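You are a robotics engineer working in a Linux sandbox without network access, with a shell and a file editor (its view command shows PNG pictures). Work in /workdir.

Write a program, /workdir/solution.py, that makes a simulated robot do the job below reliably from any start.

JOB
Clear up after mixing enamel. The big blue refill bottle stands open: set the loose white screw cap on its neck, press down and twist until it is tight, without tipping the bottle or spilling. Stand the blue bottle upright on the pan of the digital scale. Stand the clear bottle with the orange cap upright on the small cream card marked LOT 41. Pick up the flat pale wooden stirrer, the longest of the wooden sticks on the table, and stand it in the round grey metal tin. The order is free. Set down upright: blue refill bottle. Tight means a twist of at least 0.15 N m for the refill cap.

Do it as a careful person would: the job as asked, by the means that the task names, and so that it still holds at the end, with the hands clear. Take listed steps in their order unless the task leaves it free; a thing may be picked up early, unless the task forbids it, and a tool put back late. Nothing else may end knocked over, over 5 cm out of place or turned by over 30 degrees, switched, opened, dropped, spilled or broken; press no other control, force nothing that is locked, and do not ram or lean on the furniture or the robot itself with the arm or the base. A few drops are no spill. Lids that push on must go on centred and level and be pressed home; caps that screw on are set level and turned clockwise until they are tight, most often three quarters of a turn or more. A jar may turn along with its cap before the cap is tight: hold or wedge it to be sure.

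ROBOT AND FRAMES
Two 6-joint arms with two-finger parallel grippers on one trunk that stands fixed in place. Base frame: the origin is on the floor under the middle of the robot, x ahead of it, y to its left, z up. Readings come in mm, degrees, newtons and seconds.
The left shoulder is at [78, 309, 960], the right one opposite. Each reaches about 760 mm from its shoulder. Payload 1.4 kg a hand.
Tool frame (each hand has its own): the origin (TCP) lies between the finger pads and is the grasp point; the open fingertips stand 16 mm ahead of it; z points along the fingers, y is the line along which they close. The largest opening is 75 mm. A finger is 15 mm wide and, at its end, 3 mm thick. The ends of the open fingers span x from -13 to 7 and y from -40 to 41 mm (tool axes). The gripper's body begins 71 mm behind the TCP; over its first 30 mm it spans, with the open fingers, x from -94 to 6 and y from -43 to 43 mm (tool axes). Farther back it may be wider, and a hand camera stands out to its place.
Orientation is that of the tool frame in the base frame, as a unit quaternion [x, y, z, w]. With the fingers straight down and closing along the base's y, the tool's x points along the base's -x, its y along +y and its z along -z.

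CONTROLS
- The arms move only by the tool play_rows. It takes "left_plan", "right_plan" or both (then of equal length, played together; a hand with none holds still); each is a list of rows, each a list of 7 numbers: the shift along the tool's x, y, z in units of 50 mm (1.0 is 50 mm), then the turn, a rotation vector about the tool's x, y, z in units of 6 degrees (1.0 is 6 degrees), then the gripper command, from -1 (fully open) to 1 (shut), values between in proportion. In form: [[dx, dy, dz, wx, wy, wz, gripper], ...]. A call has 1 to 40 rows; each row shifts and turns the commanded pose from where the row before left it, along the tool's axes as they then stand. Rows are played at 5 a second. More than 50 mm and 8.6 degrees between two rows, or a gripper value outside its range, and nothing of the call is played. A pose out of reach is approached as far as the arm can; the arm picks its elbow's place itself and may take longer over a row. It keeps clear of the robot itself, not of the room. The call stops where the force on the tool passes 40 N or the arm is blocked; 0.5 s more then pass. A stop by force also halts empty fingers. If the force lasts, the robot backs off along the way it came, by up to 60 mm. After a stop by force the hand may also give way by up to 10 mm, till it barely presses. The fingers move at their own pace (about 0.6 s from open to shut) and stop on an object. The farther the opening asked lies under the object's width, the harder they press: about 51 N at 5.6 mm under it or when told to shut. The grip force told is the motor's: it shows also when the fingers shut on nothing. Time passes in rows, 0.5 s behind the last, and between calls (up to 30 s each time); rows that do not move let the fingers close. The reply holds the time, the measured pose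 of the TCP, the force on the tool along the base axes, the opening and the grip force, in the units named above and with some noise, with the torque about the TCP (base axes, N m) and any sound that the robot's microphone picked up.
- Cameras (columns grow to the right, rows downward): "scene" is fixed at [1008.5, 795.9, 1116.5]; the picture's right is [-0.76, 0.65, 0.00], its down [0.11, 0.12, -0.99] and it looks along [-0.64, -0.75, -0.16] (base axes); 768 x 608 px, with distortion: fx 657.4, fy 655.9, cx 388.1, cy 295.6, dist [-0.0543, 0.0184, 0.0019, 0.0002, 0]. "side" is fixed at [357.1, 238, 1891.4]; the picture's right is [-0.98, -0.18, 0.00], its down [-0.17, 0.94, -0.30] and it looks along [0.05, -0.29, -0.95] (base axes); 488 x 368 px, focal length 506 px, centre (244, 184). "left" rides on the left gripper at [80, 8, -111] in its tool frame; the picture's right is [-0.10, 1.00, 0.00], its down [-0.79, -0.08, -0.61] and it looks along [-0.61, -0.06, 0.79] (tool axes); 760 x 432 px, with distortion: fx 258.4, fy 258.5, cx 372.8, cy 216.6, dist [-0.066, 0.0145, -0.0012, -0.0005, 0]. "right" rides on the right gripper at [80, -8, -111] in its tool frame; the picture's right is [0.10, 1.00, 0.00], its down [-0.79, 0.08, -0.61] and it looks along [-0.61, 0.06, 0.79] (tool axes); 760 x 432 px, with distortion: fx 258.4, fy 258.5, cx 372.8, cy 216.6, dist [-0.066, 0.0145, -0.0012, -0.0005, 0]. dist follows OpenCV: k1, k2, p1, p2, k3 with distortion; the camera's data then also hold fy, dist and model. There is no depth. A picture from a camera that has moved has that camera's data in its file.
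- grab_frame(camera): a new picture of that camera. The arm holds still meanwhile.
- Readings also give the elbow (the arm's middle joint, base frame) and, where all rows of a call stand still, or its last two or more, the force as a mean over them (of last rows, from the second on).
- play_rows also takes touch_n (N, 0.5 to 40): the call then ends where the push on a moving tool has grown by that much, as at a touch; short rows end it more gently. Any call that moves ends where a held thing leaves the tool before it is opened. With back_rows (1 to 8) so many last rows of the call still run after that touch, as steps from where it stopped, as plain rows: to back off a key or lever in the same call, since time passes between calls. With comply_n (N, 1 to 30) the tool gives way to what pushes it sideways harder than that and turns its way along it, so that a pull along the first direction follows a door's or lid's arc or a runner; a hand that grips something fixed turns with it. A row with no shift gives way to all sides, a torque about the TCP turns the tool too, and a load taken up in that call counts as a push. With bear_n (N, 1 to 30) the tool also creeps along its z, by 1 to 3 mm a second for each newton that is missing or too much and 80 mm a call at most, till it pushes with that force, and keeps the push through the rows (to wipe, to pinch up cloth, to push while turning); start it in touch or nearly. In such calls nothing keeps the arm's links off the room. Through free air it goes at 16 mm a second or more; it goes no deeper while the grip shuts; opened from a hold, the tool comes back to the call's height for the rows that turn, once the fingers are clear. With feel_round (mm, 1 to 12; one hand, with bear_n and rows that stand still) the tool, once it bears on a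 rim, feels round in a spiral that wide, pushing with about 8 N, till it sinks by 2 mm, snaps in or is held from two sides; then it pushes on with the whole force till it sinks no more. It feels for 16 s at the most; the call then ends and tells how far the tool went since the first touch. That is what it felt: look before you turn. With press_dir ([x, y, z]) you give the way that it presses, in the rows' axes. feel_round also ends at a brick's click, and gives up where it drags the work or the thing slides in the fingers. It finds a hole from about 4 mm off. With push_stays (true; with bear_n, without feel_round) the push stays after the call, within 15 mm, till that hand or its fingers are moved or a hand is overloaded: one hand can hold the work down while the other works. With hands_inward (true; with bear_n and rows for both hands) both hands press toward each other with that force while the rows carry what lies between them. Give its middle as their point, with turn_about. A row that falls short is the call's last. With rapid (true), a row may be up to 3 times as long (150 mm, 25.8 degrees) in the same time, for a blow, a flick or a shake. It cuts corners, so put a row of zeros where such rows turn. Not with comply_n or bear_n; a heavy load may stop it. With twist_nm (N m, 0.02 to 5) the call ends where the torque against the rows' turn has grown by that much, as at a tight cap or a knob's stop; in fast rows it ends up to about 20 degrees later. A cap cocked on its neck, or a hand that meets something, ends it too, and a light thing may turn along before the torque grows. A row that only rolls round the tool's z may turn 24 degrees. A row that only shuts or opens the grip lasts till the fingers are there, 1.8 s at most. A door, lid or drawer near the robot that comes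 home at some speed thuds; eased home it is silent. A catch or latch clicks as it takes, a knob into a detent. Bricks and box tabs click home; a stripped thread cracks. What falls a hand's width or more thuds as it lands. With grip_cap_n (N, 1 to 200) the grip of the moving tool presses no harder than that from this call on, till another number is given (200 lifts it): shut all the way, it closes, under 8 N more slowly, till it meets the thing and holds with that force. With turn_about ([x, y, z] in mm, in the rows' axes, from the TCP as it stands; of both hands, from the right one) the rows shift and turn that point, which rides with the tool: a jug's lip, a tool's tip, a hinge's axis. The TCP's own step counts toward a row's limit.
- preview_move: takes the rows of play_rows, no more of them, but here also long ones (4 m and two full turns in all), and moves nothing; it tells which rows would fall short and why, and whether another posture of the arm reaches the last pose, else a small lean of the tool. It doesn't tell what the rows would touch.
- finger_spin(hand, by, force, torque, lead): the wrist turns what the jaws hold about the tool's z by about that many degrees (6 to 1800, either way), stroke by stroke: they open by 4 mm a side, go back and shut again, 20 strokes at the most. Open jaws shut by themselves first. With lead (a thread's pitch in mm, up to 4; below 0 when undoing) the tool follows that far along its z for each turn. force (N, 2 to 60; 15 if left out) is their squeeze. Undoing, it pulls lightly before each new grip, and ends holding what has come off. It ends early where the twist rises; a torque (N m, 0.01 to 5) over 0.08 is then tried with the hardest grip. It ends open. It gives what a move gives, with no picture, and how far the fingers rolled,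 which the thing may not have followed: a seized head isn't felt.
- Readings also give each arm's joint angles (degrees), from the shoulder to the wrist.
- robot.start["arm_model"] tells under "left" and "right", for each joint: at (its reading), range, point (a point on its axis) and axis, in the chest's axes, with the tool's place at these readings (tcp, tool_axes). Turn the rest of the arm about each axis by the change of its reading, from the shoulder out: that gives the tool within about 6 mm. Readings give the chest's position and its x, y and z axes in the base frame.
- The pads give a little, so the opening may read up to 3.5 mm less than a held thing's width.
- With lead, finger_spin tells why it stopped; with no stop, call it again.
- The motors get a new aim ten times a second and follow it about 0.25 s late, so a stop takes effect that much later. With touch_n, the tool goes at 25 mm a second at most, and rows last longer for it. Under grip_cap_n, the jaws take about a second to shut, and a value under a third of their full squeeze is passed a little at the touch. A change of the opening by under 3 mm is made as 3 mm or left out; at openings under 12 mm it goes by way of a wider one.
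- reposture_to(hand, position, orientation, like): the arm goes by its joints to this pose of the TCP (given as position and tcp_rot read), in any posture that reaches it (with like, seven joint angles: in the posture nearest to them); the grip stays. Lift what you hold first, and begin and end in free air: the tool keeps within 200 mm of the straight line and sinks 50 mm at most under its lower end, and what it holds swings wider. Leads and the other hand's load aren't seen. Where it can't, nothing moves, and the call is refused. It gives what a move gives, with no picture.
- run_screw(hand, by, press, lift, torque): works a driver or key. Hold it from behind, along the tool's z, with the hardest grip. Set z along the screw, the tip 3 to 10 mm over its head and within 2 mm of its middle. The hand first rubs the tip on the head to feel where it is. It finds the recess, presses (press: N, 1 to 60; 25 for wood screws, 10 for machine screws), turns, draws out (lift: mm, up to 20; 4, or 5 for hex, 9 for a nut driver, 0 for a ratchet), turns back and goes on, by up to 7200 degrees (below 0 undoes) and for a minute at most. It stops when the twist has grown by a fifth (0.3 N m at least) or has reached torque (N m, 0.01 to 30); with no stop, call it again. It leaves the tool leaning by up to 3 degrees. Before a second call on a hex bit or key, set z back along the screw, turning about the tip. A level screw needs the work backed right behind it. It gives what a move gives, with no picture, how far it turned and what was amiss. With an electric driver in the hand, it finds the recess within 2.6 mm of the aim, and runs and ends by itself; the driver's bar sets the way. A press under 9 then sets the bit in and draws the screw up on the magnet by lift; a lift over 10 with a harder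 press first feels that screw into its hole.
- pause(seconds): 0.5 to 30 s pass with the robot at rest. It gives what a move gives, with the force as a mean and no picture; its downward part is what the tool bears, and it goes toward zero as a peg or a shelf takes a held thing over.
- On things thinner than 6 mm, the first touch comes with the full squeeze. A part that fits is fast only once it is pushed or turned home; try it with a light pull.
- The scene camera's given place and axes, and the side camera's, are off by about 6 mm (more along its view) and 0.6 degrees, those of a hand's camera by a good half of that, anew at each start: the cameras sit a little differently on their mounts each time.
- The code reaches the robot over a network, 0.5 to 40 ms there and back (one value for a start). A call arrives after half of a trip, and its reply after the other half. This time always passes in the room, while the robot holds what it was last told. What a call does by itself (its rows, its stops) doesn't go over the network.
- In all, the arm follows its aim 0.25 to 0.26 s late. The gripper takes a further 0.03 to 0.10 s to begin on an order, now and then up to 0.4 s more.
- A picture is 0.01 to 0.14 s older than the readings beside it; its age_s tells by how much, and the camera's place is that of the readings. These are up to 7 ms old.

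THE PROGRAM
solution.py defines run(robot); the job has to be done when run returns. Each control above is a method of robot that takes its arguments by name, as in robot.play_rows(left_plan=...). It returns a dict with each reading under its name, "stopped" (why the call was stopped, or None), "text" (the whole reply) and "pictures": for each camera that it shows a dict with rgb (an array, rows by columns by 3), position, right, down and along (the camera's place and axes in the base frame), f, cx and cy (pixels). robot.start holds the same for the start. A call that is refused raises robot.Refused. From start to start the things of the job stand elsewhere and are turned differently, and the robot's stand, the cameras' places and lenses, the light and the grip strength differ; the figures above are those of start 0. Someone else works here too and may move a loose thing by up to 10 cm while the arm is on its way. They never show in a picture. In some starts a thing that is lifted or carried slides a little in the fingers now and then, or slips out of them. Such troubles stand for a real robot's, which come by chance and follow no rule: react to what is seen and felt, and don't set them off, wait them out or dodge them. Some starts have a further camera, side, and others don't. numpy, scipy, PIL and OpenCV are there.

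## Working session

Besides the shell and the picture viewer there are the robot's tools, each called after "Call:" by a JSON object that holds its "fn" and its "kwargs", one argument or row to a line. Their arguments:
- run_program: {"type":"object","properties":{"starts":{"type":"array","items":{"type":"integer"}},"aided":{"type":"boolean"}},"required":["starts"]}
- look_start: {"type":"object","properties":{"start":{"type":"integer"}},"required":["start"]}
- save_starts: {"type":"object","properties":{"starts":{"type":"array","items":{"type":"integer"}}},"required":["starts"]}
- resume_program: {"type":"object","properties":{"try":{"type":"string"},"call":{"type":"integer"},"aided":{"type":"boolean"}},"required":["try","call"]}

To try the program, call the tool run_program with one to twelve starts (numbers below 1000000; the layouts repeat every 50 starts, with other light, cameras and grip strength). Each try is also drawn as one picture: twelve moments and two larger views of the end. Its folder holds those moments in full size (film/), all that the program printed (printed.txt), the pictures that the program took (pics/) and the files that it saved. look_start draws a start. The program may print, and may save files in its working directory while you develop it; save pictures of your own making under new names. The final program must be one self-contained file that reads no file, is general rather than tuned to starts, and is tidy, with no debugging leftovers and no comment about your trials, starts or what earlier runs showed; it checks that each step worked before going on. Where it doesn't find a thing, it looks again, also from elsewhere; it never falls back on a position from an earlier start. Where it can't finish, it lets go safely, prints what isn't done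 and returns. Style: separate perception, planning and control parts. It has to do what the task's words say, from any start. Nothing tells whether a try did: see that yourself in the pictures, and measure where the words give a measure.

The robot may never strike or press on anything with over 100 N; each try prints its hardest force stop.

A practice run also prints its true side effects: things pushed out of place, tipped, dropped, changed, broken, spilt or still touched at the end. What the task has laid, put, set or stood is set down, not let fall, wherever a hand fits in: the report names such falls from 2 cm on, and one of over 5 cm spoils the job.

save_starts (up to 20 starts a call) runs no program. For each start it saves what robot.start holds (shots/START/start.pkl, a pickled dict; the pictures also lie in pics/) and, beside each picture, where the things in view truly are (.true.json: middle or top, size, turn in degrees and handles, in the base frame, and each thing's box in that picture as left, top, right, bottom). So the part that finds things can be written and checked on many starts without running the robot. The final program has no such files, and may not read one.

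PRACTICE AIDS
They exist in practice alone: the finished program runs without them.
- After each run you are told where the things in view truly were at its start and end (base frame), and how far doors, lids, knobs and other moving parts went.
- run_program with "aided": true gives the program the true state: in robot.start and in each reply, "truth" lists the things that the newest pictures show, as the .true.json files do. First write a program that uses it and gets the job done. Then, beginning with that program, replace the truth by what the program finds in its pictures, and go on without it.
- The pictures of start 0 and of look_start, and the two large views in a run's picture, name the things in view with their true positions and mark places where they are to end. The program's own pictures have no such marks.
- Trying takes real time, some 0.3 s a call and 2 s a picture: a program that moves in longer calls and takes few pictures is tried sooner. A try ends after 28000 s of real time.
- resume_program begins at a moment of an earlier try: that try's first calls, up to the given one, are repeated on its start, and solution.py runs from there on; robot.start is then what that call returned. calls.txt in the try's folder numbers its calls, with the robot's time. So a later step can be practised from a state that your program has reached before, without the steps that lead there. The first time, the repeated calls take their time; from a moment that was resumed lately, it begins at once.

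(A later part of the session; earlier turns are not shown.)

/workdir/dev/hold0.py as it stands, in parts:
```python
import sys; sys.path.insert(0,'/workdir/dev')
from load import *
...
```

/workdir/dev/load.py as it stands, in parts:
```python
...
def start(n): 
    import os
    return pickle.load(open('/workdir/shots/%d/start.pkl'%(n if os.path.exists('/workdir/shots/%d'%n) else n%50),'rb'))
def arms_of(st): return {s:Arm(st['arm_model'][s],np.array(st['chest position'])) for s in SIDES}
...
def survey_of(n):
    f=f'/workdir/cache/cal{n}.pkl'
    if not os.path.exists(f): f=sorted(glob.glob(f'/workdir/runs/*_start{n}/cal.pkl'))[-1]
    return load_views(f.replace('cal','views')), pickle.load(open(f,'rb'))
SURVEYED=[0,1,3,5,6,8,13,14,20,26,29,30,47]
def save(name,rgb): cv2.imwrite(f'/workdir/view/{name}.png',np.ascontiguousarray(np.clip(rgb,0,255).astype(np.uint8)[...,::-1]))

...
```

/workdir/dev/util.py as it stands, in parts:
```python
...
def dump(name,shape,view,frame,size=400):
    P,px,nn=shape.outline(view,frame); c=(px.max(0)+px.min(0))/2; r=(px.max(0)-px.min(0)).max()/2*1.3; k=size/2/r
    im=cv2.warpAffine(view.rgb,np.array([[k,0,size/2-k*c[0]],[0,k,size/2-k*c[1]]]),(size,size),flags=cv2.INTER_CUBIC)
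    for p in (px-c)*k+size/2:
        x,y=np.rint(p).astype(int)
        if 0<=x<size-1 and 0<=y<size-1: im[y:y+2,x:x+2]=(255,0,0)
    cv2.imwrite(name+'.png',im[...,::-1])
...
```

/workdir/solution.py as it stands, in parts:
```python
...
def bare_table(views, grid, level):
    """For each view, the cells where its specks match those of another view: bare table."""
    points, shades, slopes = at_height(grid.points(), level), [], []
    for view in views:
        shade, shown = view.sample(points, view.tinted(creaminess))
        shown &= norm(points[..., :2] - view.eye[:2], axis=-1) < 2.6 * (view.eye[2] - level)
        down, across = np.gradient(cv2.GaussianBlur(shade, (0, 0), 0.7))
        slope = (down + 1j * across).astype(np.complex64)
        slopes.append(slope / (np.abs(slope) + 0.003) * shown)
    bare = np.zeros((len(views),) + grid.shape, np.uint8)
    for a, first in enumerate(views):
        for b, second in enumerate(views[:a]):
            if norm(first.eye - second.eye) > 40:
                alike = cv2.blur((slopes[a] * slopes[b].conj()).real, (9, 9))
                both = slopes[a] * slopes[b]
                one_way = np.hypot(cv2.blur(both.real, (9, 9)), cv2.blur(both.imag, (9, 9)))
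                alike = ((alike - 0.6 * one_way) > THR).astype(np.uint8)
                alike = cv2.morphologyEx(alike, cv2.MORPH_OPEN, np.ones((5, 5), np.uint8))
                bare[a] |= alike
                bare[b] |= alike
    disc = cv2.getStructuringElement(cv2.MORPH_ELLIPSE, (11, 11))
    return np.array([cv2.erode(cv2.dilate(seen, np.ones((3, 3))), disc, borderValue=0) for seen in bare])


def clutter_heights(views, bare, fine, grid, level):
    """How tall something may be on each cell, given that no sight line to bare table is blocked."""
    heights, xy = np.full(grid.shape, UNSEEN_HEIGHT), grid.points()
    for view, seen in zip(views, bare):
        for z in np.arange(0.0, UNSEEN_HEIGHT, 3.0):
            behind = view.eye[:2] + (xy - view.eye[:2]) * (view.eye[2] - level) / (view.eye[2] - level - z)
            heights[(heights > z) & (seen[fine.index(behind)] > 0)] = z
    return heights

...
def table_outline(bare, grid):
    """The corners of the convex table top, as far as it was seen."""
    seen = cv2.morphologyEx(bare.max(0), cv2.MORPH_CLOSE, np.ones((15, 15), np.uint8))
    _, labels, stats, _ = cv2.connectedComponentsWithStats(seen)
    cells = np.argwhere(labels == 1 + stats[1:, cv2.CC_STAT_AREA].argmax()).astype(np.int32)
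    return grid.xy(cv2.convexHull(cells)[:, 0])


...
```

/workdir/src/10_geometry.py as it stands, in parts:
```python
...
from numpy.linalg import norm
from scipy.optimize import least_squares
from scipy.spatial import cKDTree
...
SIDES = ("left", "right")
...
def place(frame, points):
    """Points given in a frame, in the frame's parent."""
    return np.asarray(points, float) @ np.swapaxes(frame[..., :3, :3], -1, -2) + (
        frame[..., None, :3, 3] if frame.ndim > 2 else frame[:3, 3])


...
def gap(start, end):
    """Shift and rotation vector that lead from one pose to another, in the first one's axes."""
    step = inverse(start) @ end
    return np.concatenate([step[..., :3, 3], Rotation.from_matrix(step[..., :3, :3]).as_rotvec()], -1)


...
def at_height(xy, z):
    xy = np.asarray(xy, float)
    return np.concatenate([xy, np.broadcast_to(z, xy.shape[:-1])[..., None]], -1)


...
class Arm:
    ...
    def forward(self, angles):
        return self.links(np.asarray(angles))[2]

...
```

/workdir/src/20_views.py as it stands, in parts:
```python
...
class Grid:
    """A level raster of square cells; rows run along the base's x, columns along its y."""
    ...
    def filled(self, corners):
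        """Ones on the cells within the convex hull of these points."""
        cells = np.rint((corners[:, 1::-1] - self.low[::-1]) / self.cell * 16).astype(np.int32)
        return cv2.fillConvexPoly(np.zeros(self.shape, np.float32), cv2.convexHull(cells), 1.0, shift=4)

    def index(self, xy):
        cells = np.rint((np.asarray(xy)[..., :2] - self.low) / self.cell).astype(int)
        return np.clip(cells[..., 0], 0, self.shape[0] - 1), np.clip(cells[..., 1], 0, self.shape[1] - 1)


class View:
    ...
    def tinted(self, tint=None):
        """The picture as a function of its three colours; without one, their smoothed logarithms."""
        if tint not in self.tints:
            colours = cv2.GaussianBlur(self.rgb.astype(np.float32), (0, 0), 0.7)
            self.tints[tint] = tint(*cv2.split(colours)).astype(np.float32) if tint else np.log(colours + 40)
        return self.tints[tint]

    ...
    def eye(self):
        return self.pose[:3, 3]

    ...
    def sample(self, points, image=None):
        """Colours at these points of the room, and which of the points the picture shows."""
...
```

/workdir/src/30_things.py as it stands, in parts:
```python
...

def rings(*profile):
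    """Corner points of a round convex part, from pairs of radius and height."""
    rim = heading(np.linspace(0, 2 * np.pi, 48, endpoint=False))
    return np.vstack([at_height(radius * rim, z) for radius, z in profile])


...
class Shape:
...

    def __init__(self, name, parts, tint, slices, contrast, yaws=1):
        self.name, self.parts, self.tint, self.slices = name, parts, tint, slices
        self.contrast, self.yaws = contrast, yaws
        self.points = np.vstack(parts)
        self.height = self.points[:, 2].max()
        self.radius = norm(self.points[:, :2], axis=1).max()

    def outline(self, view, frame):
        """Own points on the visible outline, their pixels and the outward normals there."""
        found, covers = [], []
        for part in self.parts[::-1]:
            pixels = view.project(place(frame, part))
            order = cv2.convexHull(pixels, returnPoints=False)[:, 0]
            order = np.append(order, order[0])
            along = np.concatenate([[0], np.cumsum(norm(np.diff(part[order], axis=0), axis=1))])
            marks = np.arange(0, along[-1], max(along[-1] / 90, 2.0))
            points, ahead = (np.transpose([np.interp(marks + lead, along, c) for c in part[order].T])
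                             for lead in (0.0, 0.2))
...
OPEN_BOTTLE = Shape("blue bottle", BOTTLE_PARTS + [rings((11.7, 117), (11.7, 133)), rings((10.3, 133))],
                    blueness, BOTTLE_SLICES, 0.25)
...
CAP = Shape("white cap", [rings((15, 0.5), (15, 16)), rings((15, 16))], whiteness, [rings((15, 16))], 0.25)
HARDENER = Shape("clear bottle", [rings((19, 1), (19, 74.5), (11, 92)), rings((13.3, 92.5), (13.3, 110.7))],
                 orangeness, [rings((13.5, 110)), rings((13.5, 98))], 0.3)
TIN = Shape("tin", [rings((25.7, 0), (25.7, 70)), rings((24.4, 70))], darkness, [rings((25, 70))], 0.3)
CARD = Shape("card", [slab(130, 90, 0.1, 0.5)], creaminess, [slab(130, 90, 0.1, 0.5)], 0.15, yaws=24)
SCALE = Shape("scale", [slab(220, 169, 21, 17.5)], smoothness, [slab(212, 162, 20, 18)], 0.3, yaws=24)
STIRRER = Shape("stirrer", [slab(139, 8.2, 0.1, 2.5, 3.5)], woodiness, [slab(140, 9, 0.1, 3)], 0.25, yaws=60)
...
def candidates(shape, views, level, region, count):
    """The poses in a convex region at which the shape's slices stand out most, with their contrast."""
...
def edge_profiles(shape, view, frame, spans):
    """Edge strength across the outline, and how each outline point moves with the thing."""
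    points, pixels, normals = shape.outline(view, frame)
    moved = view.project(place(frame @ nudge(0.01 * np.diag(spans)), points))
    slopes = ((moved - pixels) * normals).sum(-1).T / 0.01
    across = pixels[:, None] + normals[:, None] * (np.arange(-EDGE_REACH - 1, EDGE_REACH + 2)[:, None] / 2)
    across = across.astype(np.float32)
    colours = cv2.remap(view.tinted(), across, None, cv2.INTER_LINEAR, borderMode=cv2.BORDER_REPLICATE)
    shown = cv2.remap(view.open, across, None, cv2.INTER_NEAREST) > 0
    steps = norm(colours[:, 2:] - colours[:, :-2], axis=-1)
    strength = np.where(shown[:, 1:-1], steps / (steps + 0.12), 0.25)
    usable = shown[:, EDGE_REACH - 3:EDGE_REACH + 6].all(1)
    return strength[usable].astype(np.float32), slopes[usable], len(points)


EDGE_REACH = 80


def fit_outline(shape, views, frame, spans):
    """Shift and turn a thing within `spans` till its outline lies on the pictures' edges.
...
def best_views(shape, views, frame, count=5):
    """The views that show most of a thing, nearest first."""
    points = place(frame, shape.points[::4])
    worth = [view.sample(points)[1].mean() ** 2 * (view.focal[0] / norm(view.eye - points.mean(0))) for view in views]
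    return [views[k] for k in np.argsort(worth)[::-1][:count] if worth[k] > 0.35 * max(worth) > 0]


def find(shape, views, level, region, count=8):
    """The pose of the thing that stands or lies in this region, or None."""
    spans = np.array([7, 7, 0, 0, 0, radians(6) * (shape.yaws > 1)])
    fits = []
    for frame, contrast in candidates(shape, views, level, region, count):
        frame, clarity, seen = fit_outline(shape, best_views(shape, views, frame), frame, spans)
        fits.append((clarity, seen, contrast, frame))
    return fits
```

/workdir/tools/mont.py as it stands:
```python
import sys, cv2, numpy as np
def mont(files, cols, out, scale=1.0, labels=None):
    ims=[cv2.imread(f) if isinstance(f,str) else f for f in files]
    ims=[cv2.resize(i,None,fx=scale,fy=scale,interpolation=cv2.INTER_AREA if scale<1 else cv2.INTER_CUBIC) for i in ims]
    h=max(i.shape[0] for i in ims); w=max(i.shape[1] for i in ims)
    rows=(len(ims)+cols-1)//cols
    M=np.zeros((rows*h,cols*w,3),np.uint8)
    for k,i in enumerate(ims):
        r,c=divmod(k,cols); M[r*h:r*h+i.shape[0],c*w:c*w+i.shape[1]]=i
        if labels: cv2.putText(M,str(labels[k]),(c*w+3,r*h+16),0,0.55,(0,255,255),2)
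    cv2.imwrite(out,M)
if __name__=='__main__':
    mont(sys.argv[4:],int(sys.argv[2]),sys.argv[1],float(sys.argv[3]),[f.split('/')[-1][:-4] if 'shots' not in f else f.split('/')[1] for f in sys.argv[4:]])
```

```bash
cd /workdir && cat > dev/fr.py <<'E'
import sys; sys.path.insert(0,'/workdir/dev')
from load import *
import matplotlib; matplotlib.use('Agg'); import matplotlib.pyplot as plt
out=pickle.load(open('/workdir/runs/017_start5/fr.pkl','rb')); A=arms_of(start(5))
def jac(a,q):
    T=a.forward(q); g=gap(T,a.forward(q+1e-5*np.eye(6)))/1e-5
    return np.hstack([g[:,:3]@T[:3,:3].T/1000,g[:,3:]@T[:3,:3].T])
fig,ax=plt.subplots(4,6,figsize=(16,9))
for k,s in enumerate(SIDES):
    for j in range(6):
        R=[o for o in out if o[0]==s and o[1]==j]
        d=degrees([o[2] for o in R]); q=degrees([o[3][j] for o in R]); tau=np.array([jac(A[s],o[3])@np.r_[o[5],o[6]] for o in R])
        ax[2*k,j].plot(d,q-q[0],'.-'); ax[2*k+1,j].plot(d-(q-q[0]),tau[:,j],'.-'); ax[2*k,j].grid(); ax[2*k+1,j].grid()
        print(s,j,np.round(np.polyfit(radians(d-q),tau[:,j],1)[0],1), np.ptp(degrees([o[3] for o in R]),axis=0))
plt.tight_layout(); plt.savefig('/workdir/view/a.png',dpi=80)
E
python3 dev/fr.py
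```

```text
Traceback (most recent call last):
  File "/workdir/dev/fr.py", line 3, in <module>
    import matplotlib; matplotlib.use('Agg'); import matplotlib.pyplot as plt
    ^^^^^^^^^^^^^^^^^
ModuleNotFoundError: No module named 'matplotlib'
```

```bash
cd /workdir && cat > dev/fr.py <<'E'
import sys; sys.path.insert(0,'/workdir/dev')
from load import *
np.set_printoptions(linewidth=200)
out=pickle.load(open('/workdir/runs/017_start5/fr.pkl','rb')); A=arms_of(start(5))
def jac(a,q):
    T=a.forward(q); g=gap(T,a.forward(q+1e-5*np.eye(6)))/1e-5
    return np.hstack([g[:,:3]@T[:3,:3].T/1000,g[:,3:]@T[:3,:3].T])
for k,s in enumerate(SIDES):
    for j in range(6):
        R=[o for o in out if o[0]==s and o[1]==j]
        d=degrees([o[2] for o in R]); q=degrees([o[3][j] for o in R]); tau=np.array([jac(A[s],o[3])@np.r_[o[5],o[6]] for o in R])
        print(s,j,'K',np.round(np.polyfit(radians(d-q),tau[:,j],1)[0],1), 'ptp',np.ptp(degrees([o[3] for o in R]),axis=0))
        print('  q  ',' '.join('%4.0f'%x for x in 10*(q-q[0]))); print('  tau',' '.join('%4.0f'%x for x in 100*tau[:,j]))
E
python3 dev/fr.py
```

```text
left 0 K -63.1 ptp [2.6 0.4 0.3 0.4 0.  0.3]
  q      0    1    3    5    8   10    9    8    7    5    3    1   -3   -6   -8  -11  -14  -16  -15  -14  -12  -11   -8   -5
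  tau   23  -38  -17  -46  -27  -34  -40  -18   31   14   49   44    5   55    7   11   32   -4    5  -19   -9  -19  -18  -29
left 1 K -4.0 ptp [0.2 1.7 0.4 0.5 0.2 0.1]
  q      0    1    6    6    8   13   13   12   12   12   12   11    7    7    1    0    0   -4   -3   -4   -3   -3   -3   -3
  tau    7  -23  139    7   39  115   83  -38   23   16   90   54  -88   -6  111   66   57   14  111  -72   48  -44  -27    4
left 2 K -143.9 ptp [0.1 0.4 3.1 0.6 0.1 0. ]
  q      0    1    3    3   13   14   14   10    9    2    1    0   -2   -3  -10  -13  -13  -17  -17  -16  -14   -8   -8   -3
  tau  -96   29  -80 -135  107  -61   53  279  148  -25  143   46  140   92  126  136   67  125  -22   91  -63  -76 -152  -12
left 3 K -58.8 ptp [0.2 0.1 0.2 4.4 0.1 0. ]
  q      0    7    7   13   21   25   22   21   12   12    7    4    1   -2   -8  -12  -15  -18  -19  -17  -15   -8   -7   -4
  tau  -20   56  -18   22  111   78   61   69  -57  208   19  115  139   99 -102    8  150  -59 -120  -26   -9  203 -100  -47
left 4 K -8.1 ptp [0.2 0.  0.3 0.6 3.8 0.1]
  q      0    3   10   10   17   18   18   17   14   12    9    3   -1   -2   -9  -10  -17  -20  -19  -19  -16  -14   -9   -6
  tau   -3  -18   -0  -13   -5  -12   -6   10   12    3   -3    2   -2   15   -7    8   15   11    8   -3  -12    8   -4   -8
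left 5 K -7.7 ptp [0.2 0.1 0.1 0.1 0.4 4.3]
  q      0    3    6   10   14   22   22   18   13   12    4    3   -1   -6  -10  -13  -17  -21  -20  -19  -17  -12   -9   -5
  tau    1   -8   -4   -4   -7   -3    2    3    7    8    7    9    6   14    7    7    7    8   -4    1   -5   -2   -6    3
right 0 K -58.8 ptp [2.6 0.1 0.1 0.5 0.3 0.4]
  q      0    3    5    8   10   12   11   10    7    5    4    0   -2   -5   -7   -9  -12  -14  -13  -12  -10   -7   -5   -2
  tau  -44  -17   27  -84  -47  -14   -2   35    3    5    7  -13   38  -33   41   42   -5   -0   11  -21   -6   -7   15  -17
right 1 K -16.4 ptp [0.1 1.4 0.5 0.6 0.2 0.1]
  q      0    0    5    8    8   14   14   13   13   13   13   13   12   12    6    4    2    2    2    1    2    2    2    2
  tau -108  -29  -24   57  -45  -13   -5   40  121    2  123   26  -23   64   65   72   20  110  -98  -74  -52  -63  -10   10
right 2 K -156.9 ptp [0.2 0.1 2.9 0.8 0.2 0.1]
  q      0    8    8    9   10   17   14    9    8    8    8   -1   -1   -6   -8   -8   -8  -12  -12  -10   -8   -2   -2   -1
  tau -125  155  -30 -110  -72  139   37  204  137    8  149  -83   82  318  128  -75   97  144   57 -230  -96  209  -91 -149
right 3 K -66.0 ptp [0.1 0.1 0.7 4.  0.2 0.2]
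  q      0    7    8    9   21   21   22   16   17    6    7   -1   -1   -8   -7   -9  -18  -18  -18  -18  -17  -16   -5   -4
  tau -126  -11  122   -1  107    8   94  -20  191   62  210   27  143  -14  135   97  -29   87  101  -66  136  -11    4  -63
right 4 K -6.7 ptp [0.2 0.  0.2 0.5 4.1 0.1]
  q      0    5    5    9   13   16   16   16   13    9    3    3   -2   -8  -13  -14  -19  -25  -25  -18  -19  -14  -10   -6
  tau   -7   -3  -18    9  -12   -6    1   -2    2   10    5   13    2   15   10   11    4   15   -3    9   16   -3    8   -0
right 5 K -5.9 ptp [0.2 0.  0.3 0.5 0.5 4.4]
  q      0    4    5   14   14   23   22   17   17   13    8    3    0   -4  -10  -13  -18  -21  -21  -17  -15  -10  -10   -5
  tau   -4   -4   -4   -3   -6   -5    4    7   -0    6    1    6    6    8   -3    6   -4    3   -1    0   -5   -4   -7   -7
```

```bash
cd /workdir
python3 - <<'E'
s=open('src/30_things.py').read()
s=s.replace("EDGE_REACH = 80\n\n\n","")
s=s.replace("def rings(*profile):","EDGE_REACH = 80\n\n\ndef rings(*profile):",1).replace("======\n\nEDGE_REACH","======\n\nEDGE_REACH")
a=s.index("def find(")
s=s[:a]+'''def around(xy, radius):
    return np.asarray(xy)[:2] + rings((radius, 0))[:, :2]


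def find(shape, views, level, region, count=8):
    """The pose of the thing that stands or lies at this level in a convex region, or None."""
    spans = np.array([7, 7, 0, 0, 0, radians(6) * (shape.yaws > 1)])
    best, most = None, shape.least
    for frame, contrast in candidates(shape, views, level, region, count):
        frame, clarity, _ = fit_outline(shape, best_views(shape, views, frame), frame, spans)
        trace("   cand", shape.name, frame[:3, 3], "%.2f %.2f = %.3f" % (clarity, contrast, clarity * contrast))
        if clarity * contrast > most:
            best, most = frame, clarity * contrast
    return best
'''
s=s.replace("contrast, yaws=1):","contrast, least=0.07, yaws=1):").replace("self.contrast, self.yaws = contrast, yaws","self.contrast, self.least, self.yaws = contrast, least, yaws")
s=s.replace("""        self.radius = norm(self.points[:, :2], axis=1).max()
""","""        self.radius = norm(self.points[:, :2], axis=1).max()

    def distance(self, frame, points):
        \"\"\"How far points are from the upright cylinder or box that holds the thing.\"\"\"
        local = (points - frame[:3, 3]) @ frame[:3, :3]
        if self.yaws == 1:
            aside = np.hypot(local[..., 0], local[..., 1]) - self.radius
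        else:
            aside = (np.abs(local[..., :2]) - self.points[:, :2].max(0)).max(-1)
        above = local[..., 2] - self.height
        return np.where((aside > 0) & (above > 0), np.hypot(aside, above), np.maximum(aside, above))
""")
open('src/30_things.py','w').write(s)
E
cat > src/35_bench.py <<'E'
# ======================================================================================
# Perception: the table top and whatever else stands on it
# ======================================================================================

UNSEEN_HEIGHT = 150.0


def bare_table(views, grid, level):
    """For each view, the cells where its specks match those of another view: bare table."""
    points, slopes = at_height(grid.points(), level), []
    for view in views:
        shade, shown = view.sample(points, view.tinted(creaminess))
        shown &= norm(points[..., :2] - view.eye[:2], axis=-1) < 2.6 * (view.eye[2] - level)
        down, across = np.gradient(cv2.GaussianBlur(shade, (0, 0), 0.7))
        slope = (down + 1j * across).astype(np.complex64)
        slopes.append(slope / (np.abs(slope) + 0.003) * shown)
    bare = np.zeros((len(views),) + grid.shape, np.uint8)
    for a, first in enumerate(views):
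        for b, second in enumerate(views[:a]):
            if norm(first.eye - second.eye) > 40:
                alike = cv2.blur((slopes[a] * slopes[b].conj()).real, (9, 9))
                both = slopes[a] * slopes[b]
                one_way = np.hypot(cv2.blur(both.real, (9, 9)), cv2.blur(both.imag, (9, 9)))
                alike = ((alike - 0.6 * one_way) > 0.42).astype(np.uint8)
                alike = cv2.morphologyEx(alike, cv2.MORPH_OPEN, np.ones((5, 5), np.uint8))
                bare[a] |= alike
                bare[b] |= alike
    disc = cv2.getStructuringElement(cv2.MORPH_ELLIPSE, (11, 11))
    return np.array([cv2.erode(cv2.dilate(seen, np.ones((3, 3))), disc, borderValue=0) for seen in bare])


def table_outline(bare, grid):
    """The corners of the convex table top, as far as it was seen."""
    seen = cv2.morphologyEx(bare.max(0), cv2.MORPH_CLOSE, np.ones((15, 15), np.uint8))
    _, labels, stats, _ = cv2.connectedComponentsWithStats(seen)
    cells = np.argwhere(labels == 1 + stats[1:, cv2.CC_STAT_AREA].argmax()).astype(np.int32)
    return grid.xy(cv2.convexHull(cells)[:, 0])


class Bench:
    """Where the job's things are, and how much room the rest of the table leaves."""

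    EXTENT = ([-100, -850], [950, 850])
    CELL = 6.0

    def __init__(self, views, level, bases):
        self.level, self.bases = level, np.array(bases)[:, :2]
        self.grid = Grid(*self.EXTENT, self.CELL)
        self.places = {}
        fine = Grid(*self.EXTENT, 2.0)
        bare = bare_table(views, fine, level)
        self.top = table_outline(bare, fine)
        self.heights = self.carved(views, bare, fine)
        self.inland = ndimage.distance_transform_edt(self.grid.filled(self.top), self.CELL)
        self.field = None

    def carved(self, views, bare, fine):
        """How tall something may be on each cell, given that no sight line to bare table is blocked."""
        heights, xy = np.full(self.grid.shape, UNSEEN_HEIGHT), self.grid.points()
        for view, seen in zip(views, bare):
            above = view.eye[2] - self.level
            for z in np.arange(0.0, UNSEEN_HEIGHT, 3.0):
                behind = view.eye[:2] + (xy - view.eye[:2]) * above / (above - z)
                heights[(heights > z) & (seen[fine.index(behind)] > 0)] = z
        return heights

    def map_clutter(self):
        """Turn the heights, less what the things found explain, into distances to the clutter."""
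        xy, heights = self.grid.points(), self.heights.copy()
        for shape, frame in self.places.values():
            heights[shape.distance(frame, at_height(xy, self.level)) < 14 + shape.height / 8] = 0
        hull = self.grid.filled(np.vstack([self.top, self.bases])) > 0
        heights[hull & (self.inland < 20) & (ndimage.distance_transform_edt(hull, self.CELL) > 30)] = 0
        heights[~hull & (norm(xy[..., None, :] - self.bases, axis=-1).min(-1) > 450)] = 400
        heights = ndimage.grey_opening(heights, size=(3, 3))
        heights[(xy[..., 0] < 135) & (np.abs(xy[..., 1]) < 410)] = 115
        heights[norm(xy, axis=-1) < 60] = 400
        self.clutter = heights
        free = np.arange(1, 60) * self.CELL > heights[..., None]
        self.field = ndimage.distance_transform_edt(free, self.CELL).astype(np.float32) - self.CELL / 2

    def room(self, points, but=()):
        """How far points are from the clutter and from the things, but for those named."""
        layer = np.clip(np.rint((points[..., 2] - self.level) / self.CELL) - 1, 0, self.field.shape[2] - 1)
        room = self.field[(*self.grid.index(points), layer.astype(int))]
        for name, (shape, frame) in self.places.items():
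            if name not in but:
                room = np.minimum(room, shape.distance(frame, points))
        return room
E
sed -i 's/^from scipy.optimize/from scipy import ndimage\nfrom scipy.optimize/' src/10_geometry.py
cat > src/06_trace.py <<'E'
def trace(*a):
    pass
E
cat > dev/bench0.py <<'E'
import sys; sys.path.insert(0,'/workdir/dev')
from load import *
def bench_of(n):
    f=f'/workdir/cache/bench{n}.pkl'
    A=arms_of(start(n))
    if os.path.exists(f):
        b=Bench.__new__(Bench); d=pickle.load(open(f,'rb')); b.__dict__.update(d); b.grid=Grid(*b.EXTENT,b.CELL)
        b.places={k:(SH[k],v) for k,v in d['places'].items()}
    else:
        views,c=survey_of(n); b=Bench(views,c['table'],[A[s].base for s in SIDES])
        for sh in SH.values(): b.places[sh.name]=(sh,find(sh,views,b.level,b.top))
        pickle.dump(b.__dict__|{'grid':None,'places':{k:v[1] for k,v in b.places.items()}},open(f,'wb'))
    b.map_clutter(); return b
SH={s.name:s for s in (OPEN_BOTTLE,CAP,HARDENER,TIN,CARD,SCALE,STIRRER)}
def picture(b,k=2):
    h=b.clutter; im=cv2.applyColorMap(np.clip(h*1.6,0,255).astype(np.uint8),cv2.COLORMAP_VIRIDIS)[...,::-1]; im[h>200]=(200,100,100); im=cv2.resize(im,None,fx=k,fy=k,interpolation=cv2.INTER_NEAREST).copy()
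    px=lambda p:np.rint(((p[:,:2]-b.grid.low)/b.CELL+.5)[:,::-1]*k).astype(np.int32)
    for sh,f in b.places.values(): cv2.polylines(im,[cv2.convexHull(px(place(f,sh.points)))],True,(255,255,255))
    cv2.polylines(im,[px(b.top)],True,(255,0,0)); b.px=px
    return im
if __name__=='__main__':
    ims=[]
    for n in SURVEYED:
        t=time.time(); b=bench_of(n); ims.append(picture(b)[::-1,::-1]); print(n,round(time.time()-t,1),end='; ')
    save('a',np.vstack([np.hstack(ims[k:k+3]) for k in (0,3,6,9)]))
E
OMP_NUM_THREADS=1 python3 dev/bench0.py
```

```text
0 7.7; 1 8.7; 3 7.9; 5 8.0; 6 7.0; 8 7.0; 13 7.1; 14 7.8; 20 8.3; 26 8.3; 29 8.1; 30 6.8; 47 7.3; 
```

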